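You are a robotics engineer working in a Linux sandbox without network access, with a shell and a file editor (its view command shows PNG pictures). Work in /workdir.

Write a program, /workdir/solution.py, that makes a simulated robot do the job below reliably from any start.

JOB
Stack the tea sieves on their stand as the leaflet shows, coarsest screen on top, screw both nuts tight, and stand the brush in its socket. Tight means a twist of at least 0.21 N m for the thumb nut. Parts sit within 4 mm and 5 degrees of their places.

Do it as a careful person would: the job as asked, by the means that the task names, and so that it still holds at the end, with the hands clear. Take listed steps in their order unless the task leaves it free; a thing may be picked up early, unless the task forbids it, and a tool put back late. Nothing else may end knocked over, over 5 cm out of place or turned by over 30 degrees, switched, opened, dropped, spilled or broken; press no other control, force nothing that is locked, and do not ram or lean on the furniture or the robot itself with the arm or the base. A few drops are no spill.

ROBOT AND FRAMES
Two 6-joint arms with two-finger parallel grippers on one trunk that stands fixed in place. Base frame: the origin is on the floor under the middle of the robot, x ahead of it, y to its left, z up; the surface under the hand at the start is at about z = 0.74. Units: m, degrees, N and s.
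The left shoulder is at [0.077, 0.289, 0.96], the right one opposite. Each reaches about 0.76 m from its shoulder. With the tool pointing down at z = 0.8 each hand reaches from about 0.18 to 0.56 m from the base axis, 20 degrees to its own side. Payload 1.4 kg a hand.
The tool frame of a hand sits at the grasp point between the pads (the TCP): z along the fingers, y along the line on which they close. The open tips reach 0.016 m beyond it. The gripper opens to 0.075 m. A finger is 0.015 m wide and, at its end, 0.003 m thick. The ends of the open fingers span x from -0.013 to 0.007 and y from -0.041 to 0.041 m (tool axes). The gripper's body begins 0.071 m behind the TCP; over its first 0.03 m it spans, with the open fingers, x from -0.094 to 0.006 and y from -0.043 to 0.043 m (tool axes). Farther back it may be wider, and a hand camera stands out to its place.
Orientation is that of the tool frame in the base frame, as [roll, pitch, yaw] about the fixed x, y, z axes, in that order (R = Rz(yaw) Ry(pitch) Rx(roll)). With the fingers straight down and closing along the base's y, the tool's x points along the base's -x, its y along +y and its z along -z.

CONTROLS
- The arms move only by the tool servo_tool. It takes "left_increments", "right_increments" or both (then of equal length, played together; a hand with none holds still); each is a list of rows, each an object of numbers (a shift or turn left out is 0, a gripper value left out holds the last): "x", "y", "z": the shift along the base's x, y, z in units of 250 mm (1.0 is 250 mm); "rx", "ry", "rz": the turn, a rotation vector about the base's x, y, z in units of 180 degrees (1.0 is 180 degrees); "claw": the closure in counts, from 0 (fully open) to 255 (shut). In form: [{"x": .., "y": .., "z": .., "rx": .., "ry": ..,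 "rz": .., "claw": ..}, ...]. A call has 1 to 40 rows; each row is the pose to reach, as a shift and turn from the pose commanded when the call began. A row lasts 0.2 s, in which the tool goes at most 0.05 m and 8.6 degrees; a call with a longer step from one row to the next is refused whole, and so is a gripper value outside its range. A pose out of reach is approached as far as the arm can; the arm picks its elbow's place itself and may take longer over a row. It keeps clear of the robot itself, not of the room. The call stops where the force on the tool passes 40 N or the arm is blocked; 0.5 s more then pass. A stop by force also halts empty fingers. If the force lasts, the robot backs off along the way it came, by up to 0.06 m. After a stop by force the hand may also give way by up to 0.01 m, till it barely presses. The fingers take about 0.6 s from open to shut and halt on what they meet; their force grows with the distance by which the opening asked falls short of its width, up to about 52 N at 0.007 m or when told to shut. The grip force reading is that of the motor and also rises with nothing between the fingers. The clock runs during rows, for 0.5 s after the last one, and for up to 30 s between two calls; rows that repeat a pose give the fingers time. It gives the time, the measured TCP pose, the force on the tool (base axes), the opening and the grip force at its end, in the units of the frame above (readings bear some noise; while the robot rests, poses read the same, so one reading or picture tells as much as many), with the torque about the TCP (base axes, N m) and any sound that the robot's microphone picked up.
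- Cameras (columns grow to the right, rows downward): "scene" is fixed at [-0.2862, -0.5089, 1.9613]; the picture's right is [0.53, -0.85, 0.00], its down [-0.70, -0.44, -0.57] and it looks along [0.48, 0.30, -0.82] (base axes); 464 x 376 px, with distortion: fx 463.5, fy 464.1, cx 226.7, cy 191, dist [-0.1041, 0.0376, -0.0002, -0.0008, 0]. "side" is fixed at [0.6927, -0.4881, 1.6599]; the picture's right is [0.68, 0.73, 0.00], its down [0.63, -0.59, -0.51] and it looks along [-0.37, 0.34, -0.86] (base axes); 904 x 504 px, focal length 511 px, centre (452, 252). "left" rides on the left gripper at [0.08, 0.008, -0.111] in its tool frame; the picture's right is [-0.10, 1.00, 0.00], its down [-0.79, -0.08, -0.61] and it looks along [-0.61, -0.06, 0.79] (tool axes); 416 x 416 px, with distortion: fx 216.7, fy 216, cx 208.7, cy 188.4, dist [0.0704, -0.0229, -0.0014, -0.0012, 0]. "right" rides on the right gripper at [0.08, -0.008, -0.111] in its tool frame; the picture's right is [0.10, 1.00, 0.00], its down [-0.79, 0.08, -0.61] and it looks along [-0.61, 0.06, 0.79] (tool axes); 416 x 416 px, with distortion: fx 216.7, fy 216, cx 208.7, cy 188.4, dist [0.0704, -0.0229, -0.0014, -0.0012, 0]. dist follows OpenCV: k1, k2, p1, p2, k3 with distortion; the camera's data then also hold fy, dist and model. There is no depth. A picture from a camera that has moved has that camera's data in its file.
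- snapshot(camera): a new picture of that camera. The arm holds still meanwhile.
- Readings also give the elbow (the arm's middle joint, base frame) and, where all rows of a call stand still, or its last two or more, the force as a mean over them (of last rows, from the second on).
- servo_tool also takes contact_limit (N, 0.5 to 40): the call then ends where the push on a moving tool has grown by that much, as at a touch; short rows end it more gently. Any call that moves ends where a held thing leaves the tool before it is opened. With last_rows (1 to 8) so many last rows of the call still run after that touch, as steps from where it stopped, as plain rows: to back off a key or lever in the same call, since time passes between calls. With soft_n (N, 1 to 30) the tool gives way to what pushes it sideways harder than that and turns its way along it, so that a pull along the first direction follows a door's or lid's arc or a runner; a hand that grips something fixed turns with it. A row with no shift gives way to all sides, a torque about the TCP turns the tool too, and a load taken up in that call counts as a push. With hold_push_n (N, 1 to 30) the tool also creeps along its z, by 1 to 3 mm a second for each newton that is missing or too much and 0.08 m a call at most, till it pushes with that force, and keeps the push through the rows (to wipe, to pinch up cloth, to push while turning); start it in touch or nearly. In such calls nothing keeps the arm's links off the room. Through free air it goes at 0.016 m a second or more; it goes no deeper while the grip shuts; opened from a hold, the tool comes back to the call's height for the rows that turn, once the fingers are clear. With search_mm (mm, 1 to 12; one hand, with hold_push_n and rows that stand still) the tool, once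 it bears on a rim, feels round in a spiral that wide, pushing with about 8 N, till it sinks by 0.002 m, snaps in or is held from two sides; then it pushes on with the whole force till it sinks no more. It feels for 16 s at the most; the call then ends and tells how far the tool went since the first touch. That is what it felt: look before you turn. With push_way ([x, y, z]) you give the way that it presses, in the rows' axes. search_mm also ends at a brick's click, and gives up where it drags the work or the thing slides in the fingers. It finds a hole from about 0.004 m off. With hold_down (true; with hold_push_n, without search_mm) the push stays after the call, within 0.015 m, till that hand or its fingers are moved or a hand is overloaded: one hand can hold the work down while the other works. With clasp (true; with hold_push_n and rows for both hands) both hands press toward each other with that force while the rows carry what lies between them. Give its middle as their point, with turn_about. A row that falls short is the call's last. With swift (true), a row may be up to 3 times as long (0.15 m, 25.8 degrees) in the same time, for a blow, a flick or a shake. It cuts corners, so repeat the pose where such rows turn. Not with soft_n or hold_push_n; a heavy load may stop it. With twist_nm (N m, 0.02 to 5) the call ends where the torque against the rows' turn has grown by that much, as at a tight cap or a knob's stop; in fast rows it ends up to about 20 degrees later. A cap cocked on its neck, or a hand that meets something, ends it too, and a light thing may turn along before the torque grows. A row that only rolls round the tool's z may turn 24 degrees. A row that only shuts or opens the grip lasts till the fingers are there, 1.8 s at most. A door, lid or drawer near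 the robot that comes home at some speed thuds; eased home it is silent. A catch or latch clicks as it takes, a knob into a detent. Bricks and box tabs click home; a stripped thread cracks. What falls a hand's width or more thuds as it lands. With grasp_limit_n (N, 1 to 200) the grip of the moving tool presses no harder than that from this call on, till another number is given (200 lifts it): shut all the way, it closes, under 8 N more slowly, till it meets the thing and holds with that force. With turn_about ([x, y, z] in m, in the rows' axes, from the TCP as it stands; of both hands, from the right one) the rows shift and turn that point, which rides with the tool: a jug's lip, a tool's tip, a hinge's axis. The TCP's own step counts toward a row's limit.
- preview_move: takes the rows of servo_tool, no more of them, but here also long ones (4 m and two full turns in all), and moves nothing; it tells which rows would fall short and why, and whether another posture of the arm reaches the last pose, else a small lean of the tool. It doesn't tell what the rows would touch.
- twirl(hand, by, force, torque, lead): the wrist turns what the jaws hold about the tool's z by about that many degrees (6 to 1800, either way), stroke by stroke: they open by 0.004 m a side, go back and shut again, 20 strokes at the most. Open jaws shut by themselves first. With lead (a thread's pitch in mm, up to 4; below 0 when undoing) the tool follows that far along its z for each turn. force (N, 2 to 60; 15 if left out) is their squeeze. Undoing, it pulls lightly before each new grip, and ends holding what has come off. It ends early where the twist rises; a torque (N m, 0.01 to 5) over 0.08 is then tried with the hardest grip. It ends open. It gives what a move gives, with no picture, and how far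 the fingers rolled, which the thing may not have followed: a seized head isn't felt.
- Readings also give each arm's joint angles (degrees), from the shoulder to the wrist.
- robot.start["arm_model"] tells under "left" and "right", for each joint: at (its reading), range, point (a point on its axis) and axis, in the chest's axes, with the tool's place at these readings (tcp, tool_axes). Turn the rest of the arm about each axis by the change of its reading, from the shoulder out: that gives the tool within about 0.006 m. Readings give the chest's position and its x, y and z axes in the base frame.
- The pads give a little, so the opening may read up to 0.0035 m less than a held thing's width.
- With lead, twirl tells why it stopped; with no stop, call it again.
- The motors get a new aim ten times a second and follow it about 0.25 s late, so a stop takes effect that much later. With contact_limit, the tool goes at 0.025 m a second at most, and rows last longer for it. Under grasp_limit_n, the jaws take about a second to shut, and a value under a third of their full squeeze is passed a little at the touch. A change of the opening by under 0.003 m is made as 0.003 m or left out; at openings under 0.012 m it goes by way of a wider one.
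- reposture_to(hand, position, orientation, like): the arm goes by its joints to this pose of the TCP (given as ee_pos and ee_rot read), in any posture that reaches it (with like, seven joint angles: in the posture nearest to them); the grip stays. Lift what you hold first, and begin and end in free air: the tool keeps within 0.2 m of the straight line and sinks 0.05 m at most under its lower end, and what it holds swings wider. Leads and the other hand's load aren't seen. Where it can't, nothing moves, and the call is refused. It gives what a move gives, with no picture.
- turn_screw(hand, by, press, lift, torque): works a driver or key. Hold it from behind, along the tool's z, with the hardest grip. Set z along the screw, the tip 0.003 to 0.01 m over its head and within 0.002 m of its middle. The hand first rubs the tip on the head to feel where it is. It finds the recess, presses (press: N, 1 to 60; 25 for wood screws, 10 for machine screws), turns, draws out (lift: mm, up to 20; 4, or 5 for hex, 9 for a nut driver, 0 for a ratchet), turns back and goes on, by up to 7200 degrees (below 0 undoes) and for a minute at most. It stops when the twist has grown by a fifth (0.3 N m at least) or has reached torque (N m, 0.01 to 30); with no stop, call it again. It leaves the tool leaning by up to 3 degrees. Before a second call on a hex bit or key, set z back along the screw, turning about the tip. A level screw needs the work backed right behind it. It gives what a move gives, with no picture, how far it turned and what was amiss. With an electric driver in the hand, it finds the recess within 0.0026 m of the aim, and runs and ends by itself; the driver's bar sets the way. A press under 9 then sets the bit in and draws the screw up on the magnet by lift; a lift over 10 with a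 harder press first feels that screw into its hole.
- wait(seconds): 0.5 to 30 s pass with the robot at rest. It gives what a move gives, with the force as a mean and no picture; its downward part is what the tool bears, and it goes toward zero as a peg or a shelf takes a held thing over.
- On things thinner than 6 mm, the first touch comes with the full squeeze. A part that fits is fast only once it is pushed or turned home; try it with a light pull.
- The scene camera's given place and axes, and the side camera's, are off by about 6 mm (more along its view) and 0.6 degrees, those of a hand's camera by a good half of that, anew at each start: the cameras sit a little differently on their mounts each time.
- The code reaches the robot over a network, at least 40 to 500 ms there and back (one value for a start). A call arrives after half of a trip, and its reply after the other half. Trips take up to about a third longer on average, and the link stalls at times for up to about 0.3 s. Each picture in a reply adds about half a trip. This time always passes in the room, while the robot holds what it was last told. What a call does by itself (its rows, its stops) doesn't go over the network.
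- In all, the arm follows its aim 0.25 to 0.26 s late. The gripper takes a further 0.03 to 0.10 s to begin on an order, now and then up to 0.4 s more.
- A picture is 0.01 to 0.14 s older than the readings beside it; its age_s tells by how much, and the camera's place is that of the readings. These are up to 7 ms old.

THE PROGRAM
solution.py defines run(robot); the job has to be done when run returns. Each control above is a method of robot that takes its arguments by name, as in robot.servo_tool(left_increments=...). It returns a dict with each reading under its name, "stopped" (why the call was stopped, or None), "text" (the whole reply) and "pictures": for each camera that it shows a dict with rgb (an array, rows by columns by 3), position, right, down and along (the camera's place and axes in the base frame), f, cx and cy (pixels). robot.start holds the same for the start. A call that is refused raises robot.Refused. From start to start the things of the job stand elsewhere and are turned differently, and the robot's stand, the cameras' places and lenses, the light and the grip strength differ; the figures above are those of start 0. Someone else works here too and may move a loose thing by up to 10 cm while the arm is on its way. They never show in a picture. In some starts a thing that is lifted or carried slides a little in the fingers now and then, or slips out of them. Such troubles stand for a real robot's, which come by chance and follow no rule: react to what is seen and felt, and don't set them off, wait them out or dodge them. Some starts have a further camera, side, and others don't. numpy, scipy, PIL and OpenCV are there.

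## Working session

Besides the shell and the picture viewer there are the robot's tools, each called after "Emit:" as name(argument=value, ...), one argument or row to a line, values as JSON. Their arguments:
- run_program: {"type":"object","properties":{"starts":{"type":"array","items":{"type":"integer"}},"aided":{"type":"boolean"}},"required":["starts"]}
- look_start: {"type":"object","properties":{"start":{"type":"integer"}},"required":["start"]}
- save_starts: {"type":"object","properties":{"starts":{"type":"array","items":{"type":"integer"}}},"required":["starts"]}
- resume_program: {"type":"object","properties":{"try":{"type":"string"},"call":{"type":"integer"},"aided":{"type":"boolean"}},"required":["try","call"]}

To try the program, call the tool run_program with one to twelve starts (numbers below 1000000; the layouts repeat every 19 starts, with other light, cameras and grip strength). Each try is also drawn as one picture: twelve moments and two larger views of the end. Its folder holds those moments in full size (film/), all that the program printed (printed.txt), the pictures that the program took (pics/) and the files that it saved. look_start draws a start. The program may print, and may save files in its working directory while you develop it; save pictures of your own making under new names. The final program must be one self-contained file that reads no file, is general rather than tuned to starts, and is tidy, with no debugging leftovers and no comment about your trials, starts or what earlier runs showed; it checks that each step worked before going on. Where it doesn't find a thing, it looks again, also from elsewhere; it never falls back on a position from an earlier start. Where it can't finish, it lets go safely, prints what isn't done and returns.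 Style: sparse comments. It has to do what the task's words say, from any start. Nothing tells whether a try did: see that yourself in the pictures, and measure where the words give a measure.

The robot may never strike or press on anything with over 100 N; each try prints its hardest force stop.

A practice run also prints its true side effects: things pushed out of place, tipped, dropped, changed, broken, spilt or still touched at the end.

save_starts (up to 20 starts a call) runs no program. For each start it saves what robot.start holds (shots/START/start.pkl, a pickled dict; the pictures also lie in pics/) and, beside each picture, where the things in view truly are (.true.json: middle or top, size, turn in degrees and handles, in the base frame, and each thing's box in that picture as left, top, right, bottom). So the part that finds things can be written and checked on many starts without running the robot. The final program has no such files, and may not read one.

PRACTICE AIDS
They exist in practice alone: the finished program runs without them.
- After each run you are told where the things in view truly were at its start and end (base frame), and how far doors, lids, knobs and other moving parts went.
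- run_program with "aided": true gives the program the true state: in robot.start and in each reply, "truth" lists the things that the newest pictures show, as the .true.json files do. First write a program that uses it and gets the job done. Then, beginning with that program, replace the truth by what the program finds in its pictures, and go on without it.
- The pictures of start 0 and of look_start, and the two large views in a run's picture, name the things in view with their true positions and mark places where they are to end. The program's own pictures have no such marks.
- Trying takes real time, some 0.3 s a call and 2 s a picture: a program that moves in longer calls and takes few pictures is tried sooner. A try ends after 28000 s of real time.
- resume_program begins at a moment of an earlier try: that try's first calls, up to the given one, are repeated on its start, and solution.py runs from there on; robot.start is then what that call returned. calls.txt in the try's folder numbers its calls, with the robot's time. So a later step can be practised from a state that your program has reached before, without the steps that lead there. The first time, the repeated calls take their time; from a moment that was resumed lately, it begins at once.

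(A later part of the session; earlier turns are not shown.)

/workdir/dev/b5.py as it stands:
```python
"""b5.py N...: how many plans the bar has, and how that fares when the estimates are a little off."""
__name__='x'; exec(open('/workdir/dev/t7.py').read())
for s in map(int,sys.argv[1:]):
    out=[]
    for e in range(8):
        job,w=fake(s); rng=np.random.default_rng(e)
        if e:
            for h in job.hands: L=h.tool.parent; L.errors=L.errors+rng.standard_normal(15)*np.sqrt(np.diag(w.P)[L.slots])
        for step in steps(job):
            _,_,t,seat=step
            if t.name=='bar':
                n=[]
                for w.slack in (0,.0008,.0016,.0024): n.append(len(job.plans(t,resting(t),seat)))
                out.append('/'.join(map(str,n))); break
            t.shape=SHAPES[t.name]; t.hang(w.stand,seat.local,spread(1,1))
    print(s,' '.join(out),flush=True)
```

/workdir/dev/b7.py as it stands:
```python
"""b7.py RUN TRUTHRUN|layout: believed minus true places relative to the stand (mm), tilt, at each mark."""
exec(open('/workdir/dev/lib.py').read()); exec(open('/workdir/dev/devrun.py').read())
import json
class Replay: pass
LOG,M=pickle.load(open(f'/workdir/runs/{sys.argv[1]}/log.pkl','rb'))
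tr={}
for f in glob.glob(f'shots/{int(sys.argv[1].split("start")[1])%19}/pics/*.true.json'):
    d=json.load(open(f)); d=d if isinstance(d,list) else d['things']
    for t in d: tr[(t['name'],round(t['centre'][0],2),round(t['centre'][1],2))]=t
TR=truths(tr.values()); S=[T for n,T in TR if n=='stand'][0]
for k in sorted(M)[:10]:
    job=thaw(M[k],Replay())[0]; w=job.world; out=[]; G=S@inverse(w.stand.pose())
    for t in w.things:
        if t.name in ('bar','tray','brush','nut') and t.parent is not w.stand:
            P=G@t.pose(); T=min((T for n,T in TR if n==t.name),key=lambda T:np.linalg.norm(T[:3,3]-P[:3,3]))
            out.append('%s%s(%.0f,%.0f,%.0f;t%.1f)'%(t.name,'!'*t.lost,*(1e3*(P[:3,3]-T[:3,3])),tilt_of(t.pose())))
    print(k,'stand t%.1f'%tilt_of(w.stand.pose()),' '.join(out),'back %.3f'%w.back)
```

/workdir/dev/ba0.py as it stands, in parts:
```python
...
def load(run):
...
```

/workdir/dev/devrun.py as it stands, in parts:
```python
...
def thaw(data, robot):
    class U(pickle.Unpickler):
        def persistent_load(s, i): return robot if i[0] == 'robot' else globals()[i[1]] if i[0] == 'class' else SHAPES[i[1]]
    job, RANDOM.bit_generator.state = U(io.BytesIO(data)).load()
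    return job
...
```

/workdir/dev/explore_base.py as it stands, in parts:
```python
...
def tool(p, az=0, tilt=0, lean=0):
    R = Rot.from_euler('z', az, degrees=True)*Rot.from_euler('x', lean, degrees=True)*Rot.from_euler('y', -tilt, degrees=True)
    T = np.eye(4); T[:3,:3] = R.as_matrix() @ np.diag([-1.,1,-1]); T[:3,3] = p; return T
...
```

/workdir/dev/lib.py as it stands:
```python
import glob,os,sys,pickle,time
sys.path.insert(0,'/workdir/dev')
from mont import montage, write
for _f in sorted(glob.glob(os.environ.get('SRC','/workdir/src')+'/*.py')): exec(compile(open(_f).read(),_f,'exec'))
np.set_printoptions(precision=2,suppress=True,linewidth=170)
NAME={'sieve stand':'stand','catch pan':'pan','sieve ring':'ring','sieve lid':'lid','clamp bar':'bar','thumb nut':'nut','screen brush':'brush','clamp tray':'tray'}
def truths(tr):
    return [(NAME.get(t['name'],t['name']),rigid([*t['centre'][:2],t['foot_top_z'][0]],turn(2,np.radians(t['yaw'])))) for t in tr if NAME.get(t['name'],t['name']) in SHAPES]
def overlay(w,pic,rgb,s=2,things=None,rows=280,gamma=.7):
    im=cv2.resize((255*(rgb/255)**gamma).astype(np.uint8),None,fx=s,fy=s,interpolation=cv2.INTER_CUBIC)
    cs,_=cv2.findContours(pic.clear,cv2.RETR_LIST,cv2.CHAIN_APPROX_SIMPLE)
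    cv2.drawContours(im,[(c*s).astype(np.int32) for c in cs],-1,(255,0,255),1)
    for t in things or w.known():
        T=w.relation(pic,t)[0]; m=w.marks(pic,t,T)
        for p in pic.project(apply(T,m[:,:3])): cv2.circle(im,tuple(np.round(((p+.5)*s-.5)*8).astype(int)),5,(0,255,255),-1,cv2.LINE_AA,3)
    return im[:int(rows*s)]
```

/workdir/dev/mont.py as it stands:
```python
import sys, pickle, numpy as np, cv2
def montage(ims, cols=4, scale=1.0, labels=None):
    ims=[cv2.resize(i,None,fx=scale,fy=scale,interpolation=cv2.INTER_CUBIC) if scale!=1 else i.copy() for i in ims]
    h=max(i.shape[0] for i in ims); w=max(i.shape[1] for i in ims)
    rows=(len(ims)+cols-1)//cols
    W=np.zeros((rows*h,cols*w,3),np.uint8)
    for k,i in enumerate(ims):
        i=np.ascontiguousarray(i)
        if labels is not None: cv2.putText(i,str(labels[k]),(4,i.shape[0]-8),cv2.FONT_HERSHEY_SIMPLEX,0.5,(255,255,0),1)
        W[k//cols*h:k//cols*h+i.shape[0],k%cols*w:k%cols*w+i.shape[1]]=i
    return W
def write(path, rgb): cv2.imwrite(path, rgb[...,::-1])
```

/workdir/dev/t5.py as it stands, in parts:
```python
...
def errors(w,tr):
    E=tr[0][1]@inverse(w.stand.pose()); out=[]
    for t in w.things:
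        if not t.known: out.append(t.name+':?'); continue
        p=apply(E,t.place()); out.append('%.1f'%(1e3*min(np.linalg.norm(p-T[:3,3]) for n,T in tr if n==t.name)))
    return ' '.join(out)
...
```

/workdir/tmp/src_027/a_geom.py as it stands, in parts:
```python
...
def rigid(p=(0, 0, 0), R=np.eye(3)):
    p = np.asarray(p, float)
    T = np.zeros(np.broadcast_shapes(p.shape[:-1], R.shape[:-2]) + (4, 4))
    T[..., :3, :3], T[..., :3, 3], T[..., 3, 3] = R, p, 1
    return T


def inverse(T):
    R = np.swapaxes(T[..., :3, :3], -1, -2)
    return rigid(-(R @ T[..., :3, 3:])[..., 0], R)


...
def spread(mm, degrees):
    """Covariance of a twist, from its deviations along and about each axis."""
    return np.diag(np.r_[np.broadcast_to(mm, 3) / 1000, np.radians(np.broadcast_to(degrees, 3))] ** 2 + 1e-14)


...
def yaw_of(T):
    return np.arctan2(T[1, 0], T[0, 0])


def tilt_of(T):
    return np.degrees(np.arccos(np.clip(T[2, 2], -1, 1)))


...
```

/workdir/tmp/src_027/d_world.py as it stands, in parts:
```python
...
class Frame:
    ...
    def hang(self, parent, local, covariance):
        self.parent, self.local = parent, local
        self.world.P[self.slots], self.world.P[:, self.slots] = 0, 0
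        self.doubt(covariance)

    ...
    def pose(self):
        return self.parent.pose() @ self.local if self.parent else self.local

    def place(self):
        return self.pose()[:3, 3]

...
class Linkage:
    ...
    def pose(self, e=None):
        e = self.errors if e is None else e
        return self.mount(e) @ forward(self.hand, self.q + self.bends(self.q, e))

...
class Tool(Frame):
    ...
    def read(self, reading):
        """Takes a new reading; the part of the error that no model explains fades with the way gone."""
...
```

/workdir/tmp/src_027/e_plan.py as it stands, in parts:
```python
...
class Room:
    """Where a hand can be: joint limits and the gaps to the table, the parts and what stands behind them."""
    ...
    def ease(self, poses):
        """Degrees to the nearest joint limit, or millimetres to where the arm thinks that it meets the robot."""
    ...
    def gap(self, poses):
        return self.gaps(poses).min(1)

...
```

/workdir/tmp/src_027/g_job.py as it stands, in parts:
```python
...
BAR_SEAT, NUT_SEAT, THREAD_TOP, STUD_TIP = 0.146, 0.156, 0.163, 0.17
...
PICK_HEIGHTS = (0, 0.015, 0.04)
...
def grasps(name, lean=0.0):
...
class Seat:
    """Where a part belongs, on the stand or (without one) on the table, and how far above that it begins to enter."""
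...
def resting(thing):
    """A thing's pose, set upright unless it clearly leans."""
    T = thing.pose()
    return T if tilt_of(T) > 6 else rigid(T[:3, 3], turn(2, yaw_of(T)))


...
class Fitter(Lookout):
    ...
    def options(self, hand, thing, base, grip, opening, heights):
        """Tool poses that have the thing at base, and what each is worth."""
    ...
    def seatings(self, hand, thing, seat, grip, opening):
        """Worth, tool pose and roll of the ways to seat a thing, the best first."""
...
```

```bash
cd /workdir && cat src/e_plan.py && sed -n 305,325p src/g_job.py && cat dev/t7.py && cat runs/027_start106/trace.txt | grep -n "^[A-Z]" | tail -30
```

```text
# ---------------------------------------------------------------- room for the hands

def hand_balls(opening):
    """Balls (x, y, z, radius) that fill the wrist, the fingers, the gripper's body and the camera."""
    balls = [(*-WRIST_TO_TCP, r) for r in (0.044, 0.05, 0.045)]
    for z, back, r, n in ((0.0145, -0.004, 0.0017, 2), (0.009, -0.01, 0.002, 3), (0.003, -0.016, 0.0022, 4),
                          (-0.004, -0.022, 0.0027, 5), (-0.012, -0.028, 0.0035, 5), (-0.021, -0.035, 0.005, 5),
                          (-0.032, -0.048, 0.007, 5), (-0.044, -0.08, 0.01, 5)):
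        balls += [(x, s * (opening / 2 + r), z, r) for x in np.linspace(back + r, FINGER_FRONT - r, n) for s in (1, -1)]
    root = max(opening / 2 + 0.01, 0.031)
    balls += [(x, y, -0.06, 0.014) for x in np.linspace(-0.083, -0.005, 5) for y in (root, -root)]
    balls += [(x, 0, -0.06, 0.014) for x in (-0.083, -0.063)]
    balls += [(x, y, -0.086, 0.018) for x in np.linspace(-0.079, -0.009, 4) for y in (-0.028, 0, 0.028)]
    balls += [(-0.044, 0, -0.125, 0.036)]
    balls += [(x, 0, -0.123, 0.01) for x in (0.0, 0.02, 0.04, 0.06)]
    balls += [(0.086, y, -0.12, 0.016) for y in (0.008, -0.008)]
    return np.array(balls)


def load_balls(thing, grip):
    """Balls that fill a held thing, in the tool's frame; grip is the thing's pose there."""
    balls = np.concatenate([solid.balls() for solid in thing.shape.solids if solid.balls().size])
    return np.c_[apply(grip, balls[:, :3]), balls[:, 3]]


def placed(poses, balls):
    return balls[:, :3] @ np.swapaxes(poses[:, :3, :3], 1, 2) + poses[:, None, :3, 3]


class Room:
    """Where a hand can be: joint limits and the gaps to the table, the parts and what stands behind them."""

    def __init__(self, world, hand, opening, load=None, without=()):
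        self.tool, self.balls = world.tools[hand], hand_balls(opening)
        self.bulky = self.balls[self.balls[:, 3] > 0.008]
        if load is not None:
            self.balls = np.r_[self.balls, load]
        self.things = [(inverse(thing.pose()), thing.shape) for thing in world.known()
                       if thing not in without and not thing.held()]
        self.back, self.middle, self.slack = world.back, world.stand.place()[1], world.slack

    def ease(self, poses):
        """Degrees to the nearest joint limit, or millimetres to where the arm thinks that it meets the robot."""
        q = self.tool.joints_for(poses)
        margins = np.degrees(np.minimum(q - JOINT_LOW, JOINT_HIGH - q))
        margins[:, 2] *= np.minimum(np.abs(margins[:, 2]) / 64, 1) ** 1.6
        ease = margins.min(1)
        near = (ease > -5) & (poses[:, 0, 3] < 0.35)
        p = placed(forward(self.tool.hand, q[near]), self.bulky)
        gap = np.min([solid.distance(p) for solid in (PLINTH, *ARM_FEET)], 0) - self.bulky[:, 3]
        ease[near] = np.minimum(ease[near], 1000 * gap.min(1))
        return ease

    def centres(self, poses):
        """Where the balls are; the first two are the wrist's motors, which keep to the arm's plane."""
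        p = placed(poses, self.balls)
        across = unit(np.cross(UP, p[:, 0] - arm_base(self.tool.hand)))
        ahead = unit(np.cross(poses[:, :3, 2], across))
        p[:, 0] += 0.06 * ahead
        p[:, 1] += WRIST * np.cross(ahead, across)
        return p

    def gaps(self, poses, balls=None):
        """The gap around each ball at each pose, up to 0.03."""
        balls, p = (self.balls, self.centres(poses)) if balls is None else (balls, placed(poses, balls))
        floor = TABLE + np.where(balls[:, 3] > 0.008, 0.012, 0.002)
        leaflet = self.back + 0.3 * (p[..., 2] - TABLE) + 0.6 * np.maximum(p[..., 1] - self.middle, 0)
        gap = np.minimum(p[..., 2] - floor, leaflet - p[..., 0])
        near = p[..., 0] < 0.24
        gap[near] = np.minimum(gap[near], PLINTH.distance(p[near]) + 0.004)
        for to_thing, shape in self.things:
            local, reach = apply(to_thing, p), balls[:, 3] + 0.03
            near = np.hypot(local[..., 0], local[..., 1]) < shape.radius + reach
            near &= local[..., 2] < shape.height + reach
            if near.any():
                gap[near] = np.minimum(gap[near], np.min([s.distance(local[near]) for s in shape.solids], 0))
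        return np.minimum(gap - balls[:, 3] + self.slack, 0.03)

    def gap(self, poses):
        return self.gaps(poses).min(1)

    def hiding(self, eyes, point):
        """How many things stand between a point and each of the eyes."""
        points = np.tile(point, (len(eyes), 1))
        return sum((shape.hides(apply(to_thing, eyes), apply(to_thing, points), 0.002)
                    for to_thing, shape in self.things), np.zeros(len(eyes)))

    def route(self, start, goal, margin=0.015):
        """Poses to pass from start to goal, joined by free straight ways, or None."""
        ends = np.array([start, goal])
        end_gap, least_ease = self.gap(ends), min(3.0, self.ease(ends).min() - 0.5)

        def free(poses):
            away = np.linalg.norm(poses[:, None, :3, 3] - ends[:, :3, 3], axis=-1)
            need = np.minimum((end_gap - 0.002 + 0.08 * np.maximum(away - 0.03, 0)).min(1), margin)
            ok = self.ease(poses) > least_ease
            ok[ok] = self.gap(poses[ok]) > need[ok]
            return ok

        def joined(A, B):
            way = between(A, B, 0.008)
            return free(way[::-5]).all() and free(way).all()

        if joined(start, goal):
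            return [goal]
        nodes, halfway = [], forward(self.tool.hand, joints(self.tool.hand, ends).mean(0))
        turned_far = np.linalg.norm(rotvec(start @ inverse(goal))) > 1.5
        for end, other in (ends, ends[::-1]):
            home = unit((arm_base(self.tool.hand) - end[:3, 3]) * (1, 1, 0))
            tipped = Rotation.from_rotvec(np.cross(UP, home) * 0.25).as_matrix() @ end[:3, :3]
            shifts = [np.zeros(3)] + [turn(2, a) @ home * d for a in np.radians([0, 30, -30, 60, -60, 95, -95])
                                      for d in (0.06, 0.13)]
            for up, shift, R in itertools.product((0, 0.02, 0.05, 0.09, 0.14, 0.19), shifts,
                                                  (end[:3, :3], (halfway if turned_far else other)[:3, :3], tipped)):
                nodes.append(rigid(end[:3, 3] + up * UP + shift, R))
        nodes = np.array(nodes)
        nodes = np.r_[ends, nodes[free(nodes)]]
        angle = np.arccos(np.clip((np.einsum("aij,bij->ab", nodes[:, :3, :3], nodes[:, :3, :3]) - 1) / 2, -1, 1))
        length = np.linalg.norm(nodes[:, None, :3, 3] - nodes[:, :3, 3], axis=-1) + 0.1 * angle
        cramped = 1 + 60 * (0.03 - self.gap(nodes))
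        cost = np.where(angle < 2.4, length * (cramped[:, None] + cramped) / 2 + 0.04, np.inf)
        checked = set()
        for _ in range(400):
            before = dijkstra(cost, indices=1, return_predecessors=True)[1]
            if before[0] < 0:
                return None
            path = [0]
            while path[-1] != 1:
                path.append(before[path[-1]])
            for a, b in zip(path, path[1:]):
                if (a, b) not in checked:
                    if not joined(nodes[a], nodes[b]):
                        # Ways much like a blocked one are tried later.
                        alike = np.exp(-(length[a][:, None] + length[b]) / 0.06)
                        cost += 0.1 * (alike + alike.T)
                        cost[a, b] = cost[b, a] = np.inf
                        break
                    checked.add((a, b))
            else:
                return list(nodes[path[1:]])
        return None

    def worth(self, poses, heights, watched):
        """How comfortable it is to come straight down to each pose, with a point of the tool's frame in clear sight.

        Below 0 it can't be done."""
        ease = [(self.ease(raised(poses, h)) - 1) / full for h, full in zip(heights, (12, 12, 4))]
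        worth = np.minimum(np.min(ease, 0), 1)
        bulk = np.clip((-self.balls[:, 2] - 0.02) / 0.035, 0, 1)
        for h in heights:
            ok = worth > 0
            room = (self.gaps(raised(poses[ok], h)) - 0.0005 - 0.0035 * bulk) / (0.002 + 0.02 * bulk)
            worth[ok] = np.minimum(worth[ok], room.min(1))
        sight = np.linspace(self.tool.camera.local[:3, 3], watched, 9)[:-3]
        ok = worth > 0
        clear = self.gaps(raised(poses[ok], heights[1]), np.c_[sight, np.zeros(6)]).min(1)
        worth[ok] *= 0.4 + 20 * np.maximum(clear, 0)
        return worth
        for _ in range(2):
            hand.travel(target(0.04), grasp.opening)
            self.sight(hand, thing)
            if np.linalg.norm(hand.miss(target(0.04))[:2]) < 0.009:
                break
        hand.lower(target(0.02), 0.003, 2)
        self.sight(hand, thing)
        hand.lower(target(0), 0.0015)
        if hand.miss(target(0))[2] < -0.005:
            raise Trouble("the fingers didn't get round the %s" % thing.name)
        self.homes.setdefault(thing, resting(thing))
        hand.take(thing, grasp)
        hand.rise(0.035)
        hand.look()

    def carry(self, hand, seat):
        """Brings the load over a seat; gives the roll with which it is to enter."""
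        thing = hand.load
        for _, T, roll in self.seatings(hand, thing, seat, inverse(thing.local), hand.grasp.opening)[:6]:
            over = raised(T, seat.entry + OVER)
            route = hand.route(over)
exec(open('/workdir/dev/lib.py').read())
import json
class Rb: pass
def fake(s):
    st=pickle.load(open(f'shots/{s}/start.pkl','rb')); r=Rb(); r.start=st; job=Fitter(r); w=job.world
    tr={}
    for f in glob.glob(f'shots/{s}/pics/*.true.json'):
        d=json.load(open(f)); d=d if isinstance(d,list) else d['things']
        for t in d: tr[(t['name'],round(t['centre'][0],2),round(t['centre'][1],2))]=t
    tr=truths(tr.values())
    for t in w.things:
        names=[n for n,T in tr]
        if t.name in names: t.hang(None,tr.pop(names.index(t.name))[1],spread(1,1)); t.known=True; t.lost=False; w.back=max(w.back,t.place()[0]+.1)
    return job,w
az=lambda T: round(np.degrees(wrap(yaw_of(T)-np.pi)))
if __name__=='__main__':
  for n,s in enumerate(map(int,sys.argv[1:])):
    job,w=fake(s); t0=time.time(); out=[]; T=w.things
    if os.environ.get('E'):
        rng=np.random.default_rng(int(os.environ['E'])*100+s)
        for h in job.hands: L=h.tool.parent; L.errors=L.errors+rng.standard_normal(15)*np.sqrt(np.diag(w.P)[L.slots])
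    for step in steps(job):
        if len(step)==2:
            sc=step[1].__self__
            try: sc.plan(); (sc.high-sc.low<100 or 180-tilt_of(sc.grasp.pose)>48) and out.append(f"screw:{sc.hand.name[0]}{round(180-tilt_of(sc.grasp.pose))}/{sc.high-sc.low}")
            except Trouble: out.append('SCREW:NONE')
            continue
        _,_,t,seat=step
        if t.known:
            P=job.plans(t,resting(t),seat); job.homes[t]=resting(t); tag=''
            if not P:
                legs=[]
                for place in job.free_places(t,0):
                    second=job.plans(t,place.pose(),seat); first=second and job.plans(t,resting(t),place)
                    if first: legs.append((min(first[0][0],second[0][0]),place))
                if legs: t.hang(None,max(legs,key=lambda l:l[0])[1].pose(),spread(1,1)); P=job.plans(t,resting(t),seat); tag='RELAY'
            if not P: out.append(t.name.upper()+':NONE')
            else:
                _,hand,g,pose=P[0]
                r0=hand.room(g.opening).route(view_pose(hand,PARK),raised(pose,.04))
                t.shape=SHAPES[t.name]; t.hang(hand.tool,inverse(g.pose),spread(1,1)); hand.load=t
                t1=time.time()
                for n,(wo,Tt,roll) in enumerate(job.seatings(hand,t,seat,g.pose,g.opening)[:6]):
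                    r=hand.room(g.width).route(raised(pose,.035),raised(Tt,seat.entry+OVER))
                    if r: break
                bend=np.degrees(hand.tool.joints_for(raised(Tt,seat.entry))[2]-ELBOW_BEND)
                if tag or bend<27 or not r0 or not r or n or os.environ.get('V'): out.append(f"{t.name.split()[0]}:{tag}{hand.name[0]}{round(np.degrees(np.arctan2(g.pose[0,2],-g.pose[2,2])))}/{az(pose)}>{az(Tt)} b{bend:.0f} {'roll%d '%roll if roll else ''}r{len(r0) if r0 else 'NONE'},{len(r) if r else 'NONE'}{'(%d)'%n if n else ''}"+(' %.0fs'%(time.time()-t1) if time.time()-t1>3 else ''))
                hand.load=None
        t.shape=SHAPES[t.name]; t.hang(w.stand,seat.local,spread(1,1))
    print('==',s,round(time.time()-t0),'s',' | '.join(out),flush=True)
86:Trying again, as the bar is out of reach
90:Found bar [422.  91. 761.] tilt 1 0.96
91:Trying again, as the bar is out of reach
95:Found bar [422.  91. 761.] tilt 2 0.94
96:Trying again, as the bar is out of reach
99:Trying again, as no way to carry the bar
104:Trying again, as no way to carry the bar
199:DONE
```

```bash
cd /workdir && export OMP_NUM_THREADS=1 && sed -n 78,150p runs/027_start106/trace.txt | cut -c1-200; (timeout 500 python dev/b5.py 11 > tmp/b5_11.txt 2>&1 &) ; timeout 400 python dev/b7.py 027_start106; cat dev/devrun.py | head -80
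```

```text
@173 lid right [ 557. -249.  744.] tilt 47 lean 0 az 5
   @183 held 0.0152 0.94 tilt 0.5 
   @184 over [-0.6 -2.1 31.4] tilt 0.4 az 39 roll 0
      @190 nudge [-0.2  0.6  0.3] tilt 0.2 0.89 - -2.8
      @191 nudge [-0.7  0.3  0.6] tilt 0.3 0.89 - -1.0
      @192 nudge [-0.8  0.3  0.5] tilt 0.5 0.89 - -0.4
   @195 left True [-0.6 -0.2  0.3] tilt 0.2 0.95 - 
mark 195
Trying again, as the bar is out of reach
@195 find bar
      recognised bar [423.  92. 760.] tilt 2 0.97
      recognised bar [422.  91. 761.] tilt 1 0.96
Found bar [422.  91. 761.] tilt 1 0.96
Trying again, as the bar is out of reach
@200 find bar
      recognised bar [422.  92. 760.] tilt 2 0.93
      recognised bar [422.  91. 761.] tilt 2 0.94
Found bar [422.  91. 761.] tilt 2 0.94
Trying again, as the bar is out of reach
@204 bar left [421.  91. 756.] tilt 14 lean 2 az -90
   @214 held 0.0376 0.88 tilt 0.6 
Trying again, as no way to carry the bar
   @216 over [ 1.7  0.8 23.5] tilt 0.1 az -90 roll 0
   @223 put down [420.  91. 756.] 0
@223 bar left [420.  91. 756.] tilt 14 lean 0 az -90
   @231 held 0.0374 0.88 tilt 0.5 
Trying again, as no way to carry the bar
   @233 over [ 0.7  1.7 22.8] tilt 0.5 az -90 roll 0
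   @240 put down [420.  91. 756.] 0
@240 bar left [419.  91. 756.] tilt 14 lean 0 az -90
   @249 held 0.0374 0.89 tilt 0.5 
   @250 over [ 2.2  1.6 48.8] tilt 12.7 az -96 roll 12
      @258 nudge [ 0.2  1.6 25.5] tilt 12.6 0.88 0.95 3.1
      @259 nudge [ 0.3  0.  25.2] tilt 14.0 0.88 0.95 1.1
      @260 nudge [-0.1  1.2 25.2] tilt 13.3 0.88 0.95 0.6
      @266 nudge [ 1.6  0.8 24.9] tilt 12.7 0.88 0.97 3.0
      @267 nudge [-1.1  1.6 24.9] tilt 12.9 0.88 0.97 2.7
      @268 nudge [ 0.8  1.1 24.9] tilt 12.7 0.88 0.97 2.2
      @275 nudge [-1.4  2.  25.7] tilt 12.7 0.89 0.95 3.6
      @276 nudge [ 2.5  0.4 25.3] tilt 13.6 0.89 0.95 2.9
      @277 nudge [ 1.6  1.6 25.5] tilt 13.2 0.89 0.95 1.2
      @284 nudge [ 0.3 -0.9 17.7] tilt 12.0 0.88 0.93 1.7
      @285 nudge [ 0.4 -0.3 13.5] tilt 12.2 0.88 0.93 -0.8
   @288 left True [ 1.2 -0.5  0.8] tilt 0.3 0.97 0.87 
mark 288
@288 nut left [363.  95. 744.] tilt 36 lean 0 az -7
   @297 held 0.029 0.78 tilt 0.2 
   @298 over [-0.8 -0.2 28.7] tilt 0.4 az -27 roll 0
      @309 nudge [0.7 0.  1.2] tilt 0.3 0.76 0.97 0.6
      @310 nudge [0.5 0.1 1. ] tilt 0.3 0.76 0.97 2.1
   @313 left True [0.7 0.8 1. ] tilt 0.2 0.89 - 
@313 screw left tilt 42 12 116
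      @320 stroke True 103 M 0.08 b 13 [ 0.6 -0.   0.6] 0.0286 0.82 
      @322 stroke True 206 M 0.24 b 13 [ 0.8 -0.   0.1] 0.0286 0.82 
      @324 stroke True 309 M 0.25 b 13 [ 1.3 -0.1  1.5] 0.0288 0.82 
      @326 stroke True 412 M 0.07 b 13 [ 0.7 -0.2  1.6] 0.0282 0.82 
      @329 stroke True 516 M 0.05 b 13 [0.6 0.5 1.2] 0.0288 0.78 
      @331 stroke True 619 M 0.04 b 13 [ 0.7 -0.3  2.2] 0.0284 0.78 
      @333 stroke True 722 M 0.26 b 13 [ 1.2  0.2 -0.6] 0.0288 0.78 
      @335 stroke True 825 M -0.04 b 13 [1.1 0.7 2.8] 0.0284 0.78 
      @338 stroke True 928 M 0.07 b 13 [ 1.  -0.8  2.5] 0.0286 0.82 
      @340 stroke True 1031 M 0.06 b 13 [ 0.7 -0.3  2.6] 0.0288 0.82 
      @342 stroke True 1134 M 0.10 b 13 [ 0.4 -1.2  1.9] 0.0284 0.82 
      @344 stroke True 1238 M 0.07 b 13 [0.8 0.8 1.7] 0.0288 0.82 
      @347 stroke True 1341 M 0.03 b 13 [ 0.7 -0.4  2.2] 0.0284 0.81 
      @349 stroke True 1444 M 0.04 b 13 [0.5 0.5 1.8] 0.0288 0.81 
      @351 stroke True 1547 M 0.23 b 13 [ 1.1 -0.5  2.4] 0.0284 0.81 
      @353 stroke True 1650 M 0.02 b 13 [ 0.5 -1.1  1.6] 0.0286 0.81 
      @356 stroke True 1753 M 0.18 b 13 [ 0.6 -0.3  1.6] 0.0288 0.80 
      @358 stroke True 1857 M 0.07 b 13 [ 0.8 -0.6  1.7] 0.0284 0.80 
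      @360 stroke True 1959 M 0.22 b 13 [ 1.1 -0.5  1. ] 0.0288 0.80 
      @362 stroke True 2062 M 0.18 b 13 [0.7 0.8 1. ] 0.0282 0.80 
      @365 stroke True 2165 M 0.29 b 13 [ 1.3 -0.1 -1. ] 0.0288 0.80 
10 stand t0.0 bar(1,-1,0;t0.2) nut(0,-1,0;t0.0) nut(0,-1,0;t0.0) brush(1,-1,1;t0.2) tray(0,-1,1;t0.3) back 0.662
46 stand t0.1 bar(0,-1,-0;t0.2) nut(-0,-1,0;t0.1) nut(-1,-1,0;t0.0) brush(0,-1,1;t0.2) tray(-1,-1,1;t0.6) back 0.662
67 stand t0.0 bar(-4,-8,-6;t2.7) nut(-0,-1,0;t0.1) nut(-0,-1,0;t0.2) brush(1,-1,1;t0.1) tray(-0,-1,2;t0.7) back 0.662
88 stand t0.1 bar(-4,-8,-6;t2.7) nut(0,-1,0;t0.1) nut(-0,-1,-0;t0.2) brush(1,-1,1;t0.1) tray(-0,-1,2;t0.7) back 0.662
109 stand t0.1 bar(-2,-5,-4;t2.5) nut(-0,-2,0;t0.2) nut(-0,-1,-0;t0.2) brush(1,-1,1;t0.1) tray(-0,-1,2;t0.6) back 0.662
133 stand t0.1 bar(-2,-5,-4;t2.4) nut(-0,-2,0;t0.2) nut(-0,-1,0;t0.2) brush(1,-1,1;t0.1) tray(-0,-1,2;t0.6) back 0.662
154 stand t0.1 bar(-2,-5,-4;t2.4) nut(-0,-2,0;t0.2) nut(-0,-1,-0;t0.2) brush(1,-1,1;t0.1) tray(-0,-1,2;t0.6) back 0.662
173 stand t0.1 bar(-2,-5,-4;t2.4) nut(-0,-2,0;t0.2) nut(-0,-1,-0;t0.2) brush(1,-1,1;t0.1) tray(-0,-1,2;t0.6) back 0.662
195 stand t0.1 bar(-2,-5,-4;t2.4) nut(-0,-1,0;t0.2) nut(-0,-1,-0;t0.2) brush(1,-1,1;t0.1) tray(-0,-1,2;t0.7) back 0.662
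288 stand t0.1 nut(-0,-1,0;t0.4) nut(-1,-1,1;t0.2) brush(0,-1,2;t0.1) tray(-0,-1,2;t0.7) back 0.662


import pickle, io, time, traceback, sys
class Logged:
    def __init__(s, robot):
        s.robot, s.start, s.Refused, s.log, s.marks = robot, robot.start, robot.Refused, [('start', {}, robot.start)], {}
    def __getattr__(s, name):
        def call(**kw):
            r = getattr(s.robot, name)(**kw); s.log.append((name, kw, r)); return r
        return call
class _P(pickle.Pickler):
    def persistent_id(s, o):
        if isinstance(o, Logged) or type(o).__name__ == 'Replay': return ('robot',)
        if isinstance(o, type) and globals().get(o.__name__) is o and o.__name__ != 'Rotation': return ('class', o.__name__)
        if isinstance(o, Shape):
            for k, v in SHAPES.items():
                if v is o: return ('shape', k)
def freeze(job):
    f = io.BytesIO(); _P(f).dump((job, RANDOM.bit_generator.state)); return f.getvalue()
def thaw(data, robot):
    class U(pickle.Unpickler):
        def persistent_load(s, i): return robot if i[0] == 'robot' else globals()[i[1]] if i[0] == 'class' else SHAPES[i[1]]
    job, RANDOM.bit_generator.state = U(io.BytesIO(data)).load()
    return job
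class Tee:
    def __init__(s, R): s.R, s.real, s.f, s.line = R, sys.stdout, open('trace.txt', 'w'), ''
    def write(s, t):
        s.f.write(t); s.line += t
        if t.endswith('\n'):
            if s.line[:1].isupper(): s.real.write('%d %s' % (len(s.R.log) - 1, s.line))
            s.line = ''
    def flush(s): s.f.flush()
def run(robot):
    R = Logged(robot); t0 = time.time(); real, sys.stdout = sys.stdout, Tee(R)
    try: main(R)
    except Exception: traceback.print_exc(file=real)
    finally:
        sys.stdout.flush(); sys.stdout = real
        pickle.dump((R.log, R.marks), open('log.pkl', 'wb')); print('calls', len(R.log) - 1, 'real', round(time.time() - t0))
def mark(R, job):
    R.marks[len(R.log) - 1] = freeze(job); print('mark', len(R.log) - 1)
def resumed(R, run, call):
    return thaw(pickle.load(open(f'/workdir/runs/{run}/log.pkl', 'rb'))[1][call], R)
```

```bash
cd /workdir && export OMP_NUM_THREADS=1 && cat > dev/b8.py <<'E'
"""b8.py RUN MARK: why the bar has no plan at a mark (the bar is put at its true place)."""
exec(open('/workdir/dev/lib.py').read()); exec(open('/workdir/dev/devrun.py').read())
import json
class Replay: pass
LOG,M=pickle.load(open(f'/workdir/runs/{sys.argv[1]}/log.pkl','rb'))
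tr={}
for f in glob.glob(f'shots/{int(sys.argv[1].split("start")[1])%19}/pics/*.true.json'):
    d=json.load(open(f)); d=d if isinstance(d,list) else d['things']
    for t in d: tr[(t['name'],round(t['centre'][0],2),round(t['centre'][1],2))]=t
TR=truths(tr.values()); S=[T for n,T in TR if n=='stand'][0]
job=thaw(M[int(sys.argv[2])],Replay())[0]; w=job.world; G=S@inverse(w.stand.pose())
bar=w.parts[9]; bar.hang(None,inverse(G)@[T for n,T in TR if n=='bar'][0],spread(1,1))
print('stand believed',w.stand.place(),'true',S[:3,3],'yaw',np.degrees(yaw_of(S)),'bar',bar.place(),np.degrees(yaw_of(bar.pose())))
for hand in job.hands: print(hand.name,np.degrees(hand.tool.parent.errors[:6]).round(1),(1e3*hand.tool.parent.errors[6:9]).round(1))
seat=Seat(w.stand,rigid((0,0,BAR_SEAT)),STUD_TIP-BAR_SEAT)
for w.slack in (0,.0016):
  for hand in job.hands:
    for g in grasps('bar'):
        picks,worth=job.options(hand,bar,resting(bar),g.pose,g.opening,PICK_HEIGHTS)
        ways=job.seatings(hand,bar,seat,g.pose,g.opening)
        if worth.max()>0 or ways:
            room=Room(w,hand.name,g.opening)
            print(w.slack,hand.name,'tilt',round(180-tilt_of(g.pose)),'x',g.pose[0,3].round(3),'pick',worth.round(2),'ease',room.ease(picks).round(1),'gap',(1e3*room.gap(picks)).round(1),'seat',[(round(a,2),r) for a,T,r in ways[:3]])
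E
timeout 500 python dev/b8.py 027_start106 195; cat tmp/b5_11.txt
```

```text
stand believed [0.56 0.12 0.74] true [0.55 0.12 0.74] yaw -92.0 bar [0.42 0.09 0.76] -90.29508334462096
left [ 0.1 -0.1  0.2 -4.3 -0.3 -2.8] [-5.8  0.5 -0.4]
right [-0.4  0.5 -0.4  0.6 -1.6  0.7] [12.3 -1.5 -1.1]
0 left tilt 5 x -0.021 pick [2.58 1.75] ease [40.8  2.4] gap [3.1 3.3] seat []
0 left tilt 5 x -0.001 pick [-9.    2.31] ease [39.2  4.9] gap [-2.2  3.2] seat []
0 left tilt 5 x 0.024 pick [-9.    2.54] ease [36.9  8.1] gap [-4.3  3.1] seat [(np.float64(1.59), 12)]
0 left tilt 5 x -0.001 pick [-9.    2.31] ease [38.8  4.9] gap [-2.4  5.7] seat []
0 left tilt 14 x -0.023 pick [ 2.86 -9.  ] ease [47.4 -1.6] gap [2.5 2.8] seat [(np.float64(1.72), 12)]
0 left tilt 14 x -0.003 pick [ 2.13 -9.  ] ease [46.6  0.7] gap [2.6 2.7] seat []
0 left tilt 14 x 0.022 pick [-9.    2.15] ease [45.2  3.8] gap [-3.5  2.5] seat []
0 left tilt 14 x -0.003 pick [ 2.23 -9.  ] ease [46.1  0.8] gap [5.1 5.2] seat []
0 left tilt 22 x -0.025 pick [ 2.81 -9.  ] ease [50.4 -5.6] gap [2.  2.3] seat [(np.float64(1.91), 12)]
0 left tilt 22 x -0.005 pick [ 2.81 -9.  ] ease [52.6 -3.4] gap [2.1 2.2] seat [(np.float64(1.85), 12)]
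0 left tilt 22 x 0.02 pick [ 0.83 -9.  ] ease [52.1 -0.5] gap [2.3 2. ] seat [(np.float64(1.59), 12)]
0 left tilt 22 x -0.005 pick [ 2.82 -9.  ] ease [52.2 -3.4] gap [4.6 4.7] seat [(np.float64(1.83), 12)]
0 left tilt 30 x -0.027 pick [ 2.69 -9.  ] ease [ 48.2 -10.1] gap [1.5 1.8] seat [(np.float64(2.16), 9), (np.float64(1.91), 12)]
0 left tilt 30 x -0.007 pick [ 2.72 -9.  ] ease [51.2 -8. ] gap [1.6 1.7] seat [(np.float64(2.09), 9), (np.float64(1.91), 12)]
0 left tilt 30 x 0.018 pick [ 2.7 -9. ] ease [54.7 -5.2] gap [1.8 1.5] seat [(np.float64(1.91), 12), (np.float64(1.36), 9)]
0 left tilt 30 x -0.007 pick [ 2.87 -9.  ] ease [51.2 -8. ] gap [4.1 4.2] seat [(np.float64(2.07), 9), (np.float64(1.91), 12)]
0 left tilt 36 x -0.028 pick [ 2.51 -9.  ] ease [ 46.7 -13.8] gap [1.2 1.4] seat [(np.float64(2.24), 9), (np.float64(1.91), 12), (np.float64(0.26), 6)]
0 left tilt 36 x -0.008 pick [ 2.57 -9.  ] ease [ 50.  -11.8] gap [1.3 1.3] seat [(np.float64(2.22), 9), (np.float64(1.91), 12)]
0 left tilt 36 x 0.017 pick [ 2.64 -9.  ] ease [53.8 -9.1] gap [1.4 1.2] seat [(np.float64(2.17), 9), (np.float64(1.91), 12)]
0 left tilt 36 x -0.008 pick [ 2.87 -9.  ] ease [ 49.9 -11.8] gap [3.8 3.8] seat [(np.float64(2.21), 9), (np.float64(1.91), 12)]
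0 left tilt 42 x -0.029 pick [ 2.06 -9.  ] ease [ 45.3 -17.8] gap [0.8 1. ] seat [(np.float64(2.33), 6), (np.float64(2.24), 9), (np.float64(1.9), 12)]
0 left tilt 42 x -0.009 pick [ 2.24 -9.  ] ease [ 47.9 -15.9] gap [0.9 0.9] seat [(np.float64(2.33), 6), (np.float64(2.24), 9), (np.float64(1.9), 12)]
0 left tilt 42 x 0.016 pick [ 2.4 -9. ] ease [ 48.9 -13.4] gap [1.  0.8] seat [(np.float64(2.24), 9), (np.float64(2.2), 6), (np.float64(1.9), 12)]
0 left tilt 42 x -0.009 pick [ 2.87 -9.  ] ease [ 47.9 -16. ] gap [3.4 3.4] seat [(np.float64(2.25), 6), (np.float64(2.24), 9), (np.float64(1.9), 12)]
0 left tilt 47 x -0.029 pick [-9. -9.] ease [ 42.1 -29.8] gap [0.5 0.7] seat [(np.float64(2.38), 6), (np.float64(2.22), 9), (np.float64(1.88), 12)]
0 left tilt 47 x -0.009 pick [ 1.34 -9.  ] ease [ 42.8 -19.6] gap [0.6 0.6] seat [(np.float64(2.4), 6), (np.float64(2.22), 9), (np.float64(1.88), 12)]
0 left tilt 47 x 0.016 pick [ 1.84 -9.  ] ease [ 43.8 -17.2] gap [0.7 0.5] seat [(np.float64(2.42), 6), (np.float64(2.24), 9), (np.float64(1.89), 12)]
0 left tilt 47 x -0.01 pick [ 2.81 -9.  ] ease [ 42.8 -19.6] gap [3.1 3.1] seat [(np.float64(2.4), 6), (np.float64(2.23), 9), (np.float64(1.88), 12)]
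0 right tilt 14 x -0.023 pick [-9.    2.92] ease [-22.1  22.5] gap [2.5 2.8] seat []
0 right tilt 14 x -0.003 pick [-9.    2.85] ease [-20.7  11.2] gap [2.6 2.7] seat []
0 right tilt 14 x -0.003 pick [-9.    2.84] ease [-20.7  11. ] gap [5.1 5.2] seat []
0 right tilt 22 x -0.025 pick [-9.    2.86] ease [-24.9  46.4] gap [2.  2.3] seat []
0 right tilt 22 x -0.005 pick [-9.    2.88] ease [-23.7  33.1] gap [2.1 2.2] seat []
0 right tilt 22 x 0.02 pick [-9.    2.86] ease [-22.   17.8] gap [2.3 2. ] seat []
0 right tilt 22 x -0.005 pick [-9.    2.92] ease [-23.7  32.9] gap [4.6 4.7] seat []
0 right tilt 30 x -0.027 pick [-9.    2.51] ease [-36.1  61.9] gap [1.5 1.8] seat []
0 right tilt 30 x -0.007 pick [-9.    2.78] ease [-31.7  58.8] gap [1.6 1.7] seat []
0 right tilt 30 x 0.018 pick [-9.    2.74] ease [-26.4  41.5] gap [1.8 1.5] seat []
0 right tilt 30 x -0.007 pick [-9.    2.92] ease [-32.   58.7] gap [4.1 4.2] seat []
0 right tilt 36 x -0.028 pick [-9.    1.27] ease [-46.2  63.1] gap [1.2 1.4] seat []
0 right tilt 36 x -0.008 pick [-9.    2.64] ease [-41.5  63.9] gap [1.3 1.3] seat []
0 right tilt 36 x 0.017 pick [-9.    2.56] ease [-35.9  61.2] gap [1.4 1.2] seat []
0 right tilt 36 x -0.008 pick [-9.    2.81] ease [-41.8  63.9] gap [3.8 3.8] seat []
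0 right tilt 42 x -0.009 pick [-9.    2.31] ease [-51.5  59.3] gap [0.9 0.9] seat []
0 right tilt 42 x 0.016 pick [-9.    2.09] ease [-45.6  60.4] gap [1.  0.8] seat []
0 right tilt 42 x -0.009 pick [-9.    2.56] ease [-51.9  59.3] gap [3.4 3.4] seat []
0 right tilt 47 x -0.029 pick [-9. -9.] ease [-67.4  54.3] gap [0.5 0.7] seat [(np.float64(1.76), 12)]
0 right tilt 47 x -0.009 pick [-9.    1.47] ease [-59.9  55.4] gap [0.6 0.6] seat []
0 right tilt 47 x -0.01 pick [-9.    2.03] ease [-60.3  55.4] gap [3.1 3.1] seat []
0.0016 left tilt 5 x -0.021 pick [2.64 1.88] ease [40.8  2.4] gap [4.7 4.9] seat []
0.0016 left tilt 5 x -0.001 pick [-9.   2.3] ease [39.2  4.9] gap [-0.6  4.8] seat []
0.0016 left tilt 5 x 0.024 pick [-9.    2.58] ease [36.9  8.1] gap [-2.7  4.7] seat [(np.float64(1.28), 12)]
0.0016 left tilt 5 x -0.001 pick [-9.    2.21] ease [38.8  4.9] gap [-0.8  7.3] seat []
0.0016 left tilt 14 x -0.023 pick [ 2.98 -9.  ] ease [47.4 -1.6] gap [4.1 4.4] seat [(np.float64(1.84), 12)]
0.0016 left tilt 14 x -0.003 pick [ 2.17 -9.  ] ease [46.6  0.7] gap [4.2 4.3] seat []
0.0016 left tilt 14 x 0.022 pick [-9.    2.09] ease [45.2  3.8] gap [-1.9  4.1] seat []
0.0016 left tilt 14 x -0.003 pick [ 2.23 -9.  ] ease [46.1  0.8] gap [6.7 6.8] seat []
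0.0016 left tilt 22 x -0.025 pick [ 2.97 -9.  ] ease [50.4 -5.6] gap [3.6 3.9] seat [(np.float64(1.9), 12)]
0.0016 left tilt 22 x -0.005 pick [ 2.65 -9.  ] ease [52.6 -3.4] gap [3.7 3.8] seat [(np.float64(1.9), 12)]
0.0016 left tilt 22 x 0.02 pick [ 1.77 -9.  ] ease [52.1 -0.5] gap [3.9 3.6] seat [(np.float64(1.61), 12)]
0.0016 left tilt 22 x -0.005 pick [ 2.93 -9.  ] ease [52.2 -3.4] gap [6.2 6.3] seat [(np.float64(1.6), 12)]
0.0016 left tilt 30 x -0.027 pick [ 2.6 -9. ] ease [ 48.2 -10.1] gap [3.1 3.4] seat [(np.float64(2.12), 9), (np.float64(1.89), 12)]
0.0016 left tilt 30 x -0.007 pick [ 3.13 -9.  ] ease [51.2 -8. ] gap [3.2 3.3] seat [(np.float64(2.05), 9), (np.float64(1.9), 12)]
0.0016 left tilt 30 x 0.018 pick [ 2.68 -9.  ] ease [54.7 -5.2] gap [3.4 3.1] seat [(np.float64(2.09), 12), (np.float64(1.36), 9)]
0.0016 left tilt 30 x -0.007 pick [ 2.96 -9.  ] ease [51.2 -8. ] gap [5.7 5.8] seat [(np.float64(1.95), 9), (np.float64(1.88), 12)]
0.0016 left tilt 36 x -0.028 pick [ 2.99 -9.  ] ease [ 46.7 -13.8] gap [2.8 3. ] seat [(np.float64(2.49), 9), (np.float64(2.07), 12), (np.float64(0.26), 6)]
0.0016 left tilt 36 x -0.008 pick [ 2.96 -9.  ] ease [ 50.  -11.8] gap [2.9 2.9] seat [(np.float64(2.3), 9), (np.float64(2.07), 12)]
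0.0016 left tilt 36 x 0.017 pick [ 2.71 -9.  ] ease [53.8 -9.1] gap [3.  2.8] seat [(np.float64(2.1), 9), (np.float64(1.68), 12)]
0.0016 left tilt 36 x -0.008 pick [ 2.76 -9.  ] ease [ 49.9 -11.8] gap [5.4 5.4] seat [(np.float64(2.11), 9), (np.float64(2.1), 12)]
0.0016 left tilt 42 x -0.029 pick [ 2.6 -9. ] ease [ 45.3 -17.8] gap [2.4 2.6] seat [(np.float64(2.45), 6), (np.float64(2.02), 9), (np.float64(2.0), 12)]
0.0016 left tilt 42 x -0.009 pick [ 2.94 -9.  ] ease [ 47.9 -15.9] gap [2.5 2.5] seat [(np.float64(2.36), 6), (np.float64(2.13), 9), (np.float64(1.71), 12)]
0.0016 left tilt 42 x 0.016 pick [ 2.81 -9.  ] ease [ 48.9 -13.4] gap [2.6 2.4] seat [(np.float64(2.25), 9), (np.float64(2.09), 6), (np.float64(1.94), 12)]
0.0016 left tilt 42 x -0.009 pick [ 2.81 -9.  ] ease [ 47.9 -16. ] gap [5. 5.] seat [(np.float64(2.27), 6), (np.float64(2.21), 9), (np.float64(1.81), 12)]
0.0016 left tilt 47 x -0.029 pick [ 3.07 -9.  ] ease [ 42.1 -29.8] gap [2.1 2.3] seat [(np.float64(2.48), 6), (np.float64(2.2), 9), (np.float64(1.98), 12)]
0.0016 left tilt 47 x -0.009 pick [ 2.4 -9. ] ease [ 42.8 -19.6] gap [2.2 2.2] seat [(np.float64(2.47), 6), (np.float64(2.26), 9), (np.float64(1.7), 12)]
0.0016 left tilt 47 x 0.016 pick [ 2.6 -9. ] ease [ 43.8 -17.2] gap [2.3 2.1] seat [(np.float64(2.55), 6), (np.float64(2.21), 9), (np.float64(1.62), 12)]
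0.0016 left tilt 47 x -0.01 pick [ 2.71 -9.  ] ease [ 42.8 -19.6] gap [4.7 4.7] seat [(np.float64(2.53), 6), (np.float64(2.04), 12), (np.float64(1.99), 9)]
0.0016 right tilt 14 x -0.023 pick [-9.    3.06] ease [-22.1  22.5] gap [4.1 4.4] seat []
0.0016 right tilt 14 x -0.003 pick [-9.    2.94] ease [-20.7  11.2] gap [4.2 4.3] seat []
0.0016 right tilt 14 x -0.003 pick [-9.    2.91] ease [-20.7  11. ] gap [6.7 6.8] seat []
0.0016 right tilt 22 x -0.025 pick [-9.    2.96] ease [-24.9  46.4] gap [3.6 3.9] seat []
0.0016 right tilt 22 x -0.005 pick [-9.  3.] ease [-23.7  33.1] gap [3.7 3.8] seat []
0.0016 right tilt 22 x 0.02 pick [-9.    2.97] ease [-22.   17.8] gap [3.9 3.6] seat []
0.0016 right tilt 22 x -0.005 pick [-9.    2.98] ease [-23.7  32.9] gap [6.2 6.3] seat []
0.0016 right tilt 30 x -0.027 pick [-9.    2.55] ease [-36.1  61.9] gap [3.1 3.4] seat []
0.0016 right tilt 30 x -0.007 pick [-9.    3.07] ease [-31.7  58.8] gap [3.2 3.3] seat []
0.0016 right tilt 30 x 0.018 pick [-9.    3.18] ease [-26.4  41.5] gap [3.4 3.1] seat []
0.0016 right tilt 30 x -0.007 pick [-9.   3.1] ease [-32.   58.7] gap [5.7 5.8] seat []
0.0016 right tilt 36 x -0.028 pick [-9.    2.09] ease [-46.2  63.1] gap [2.8 3. ] seat []
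0.0016 right tilt 36 x -0.008 pick [-9.    2.85] ease [-41.5  63.9] gap [2.9 2.9] seat []
0.0016 right tilt 36 x 0.017 pick [-9.   2.9] ease [-35.9  61.2] gap [3.  2.8] seat []
0.0016 right tilt 36 x -0.008 pick [-9.    2.96] ease [-41.8  63.9] gap [5.4 5.4] seat []
0.0016 right tilt 42 x -0.009 pick [-9.    2.59] ease [-51.5  59.3] gap [2.5 2.5] seat []
0.0016 right tilt 42 x 0.016 pick [-9.    3.21] ease [-45.6  60.4] gap [2.6 2.4] seat []
0.0016 right tilt 42 x -0.009 pick [-9.   2.7] ease [-51.9  59.3] gap [5. 5.] seat []
0.0016 right tilt 47 x -0.029 pick [-9. -9.] ease [-67.4  54.3] gap [2.1 2.3] seat [(np.float64(1.9), 12)]
0.0016 right tilt 47 x -0.009 pick [-9.    2.22] ease [-59.9  55.4] gap [2.2 2.2] seat []
0.0016 right tilt 47 x 0.016 pick [-9.   2.8] ease [-53.8  56.7] gap [2.3 2.1] seat []
0.0016 right tilt 47 x -0.01 pick [-9.   2.5] ease [-60.3  55.4] gap [4.7 4.7] seat []
```

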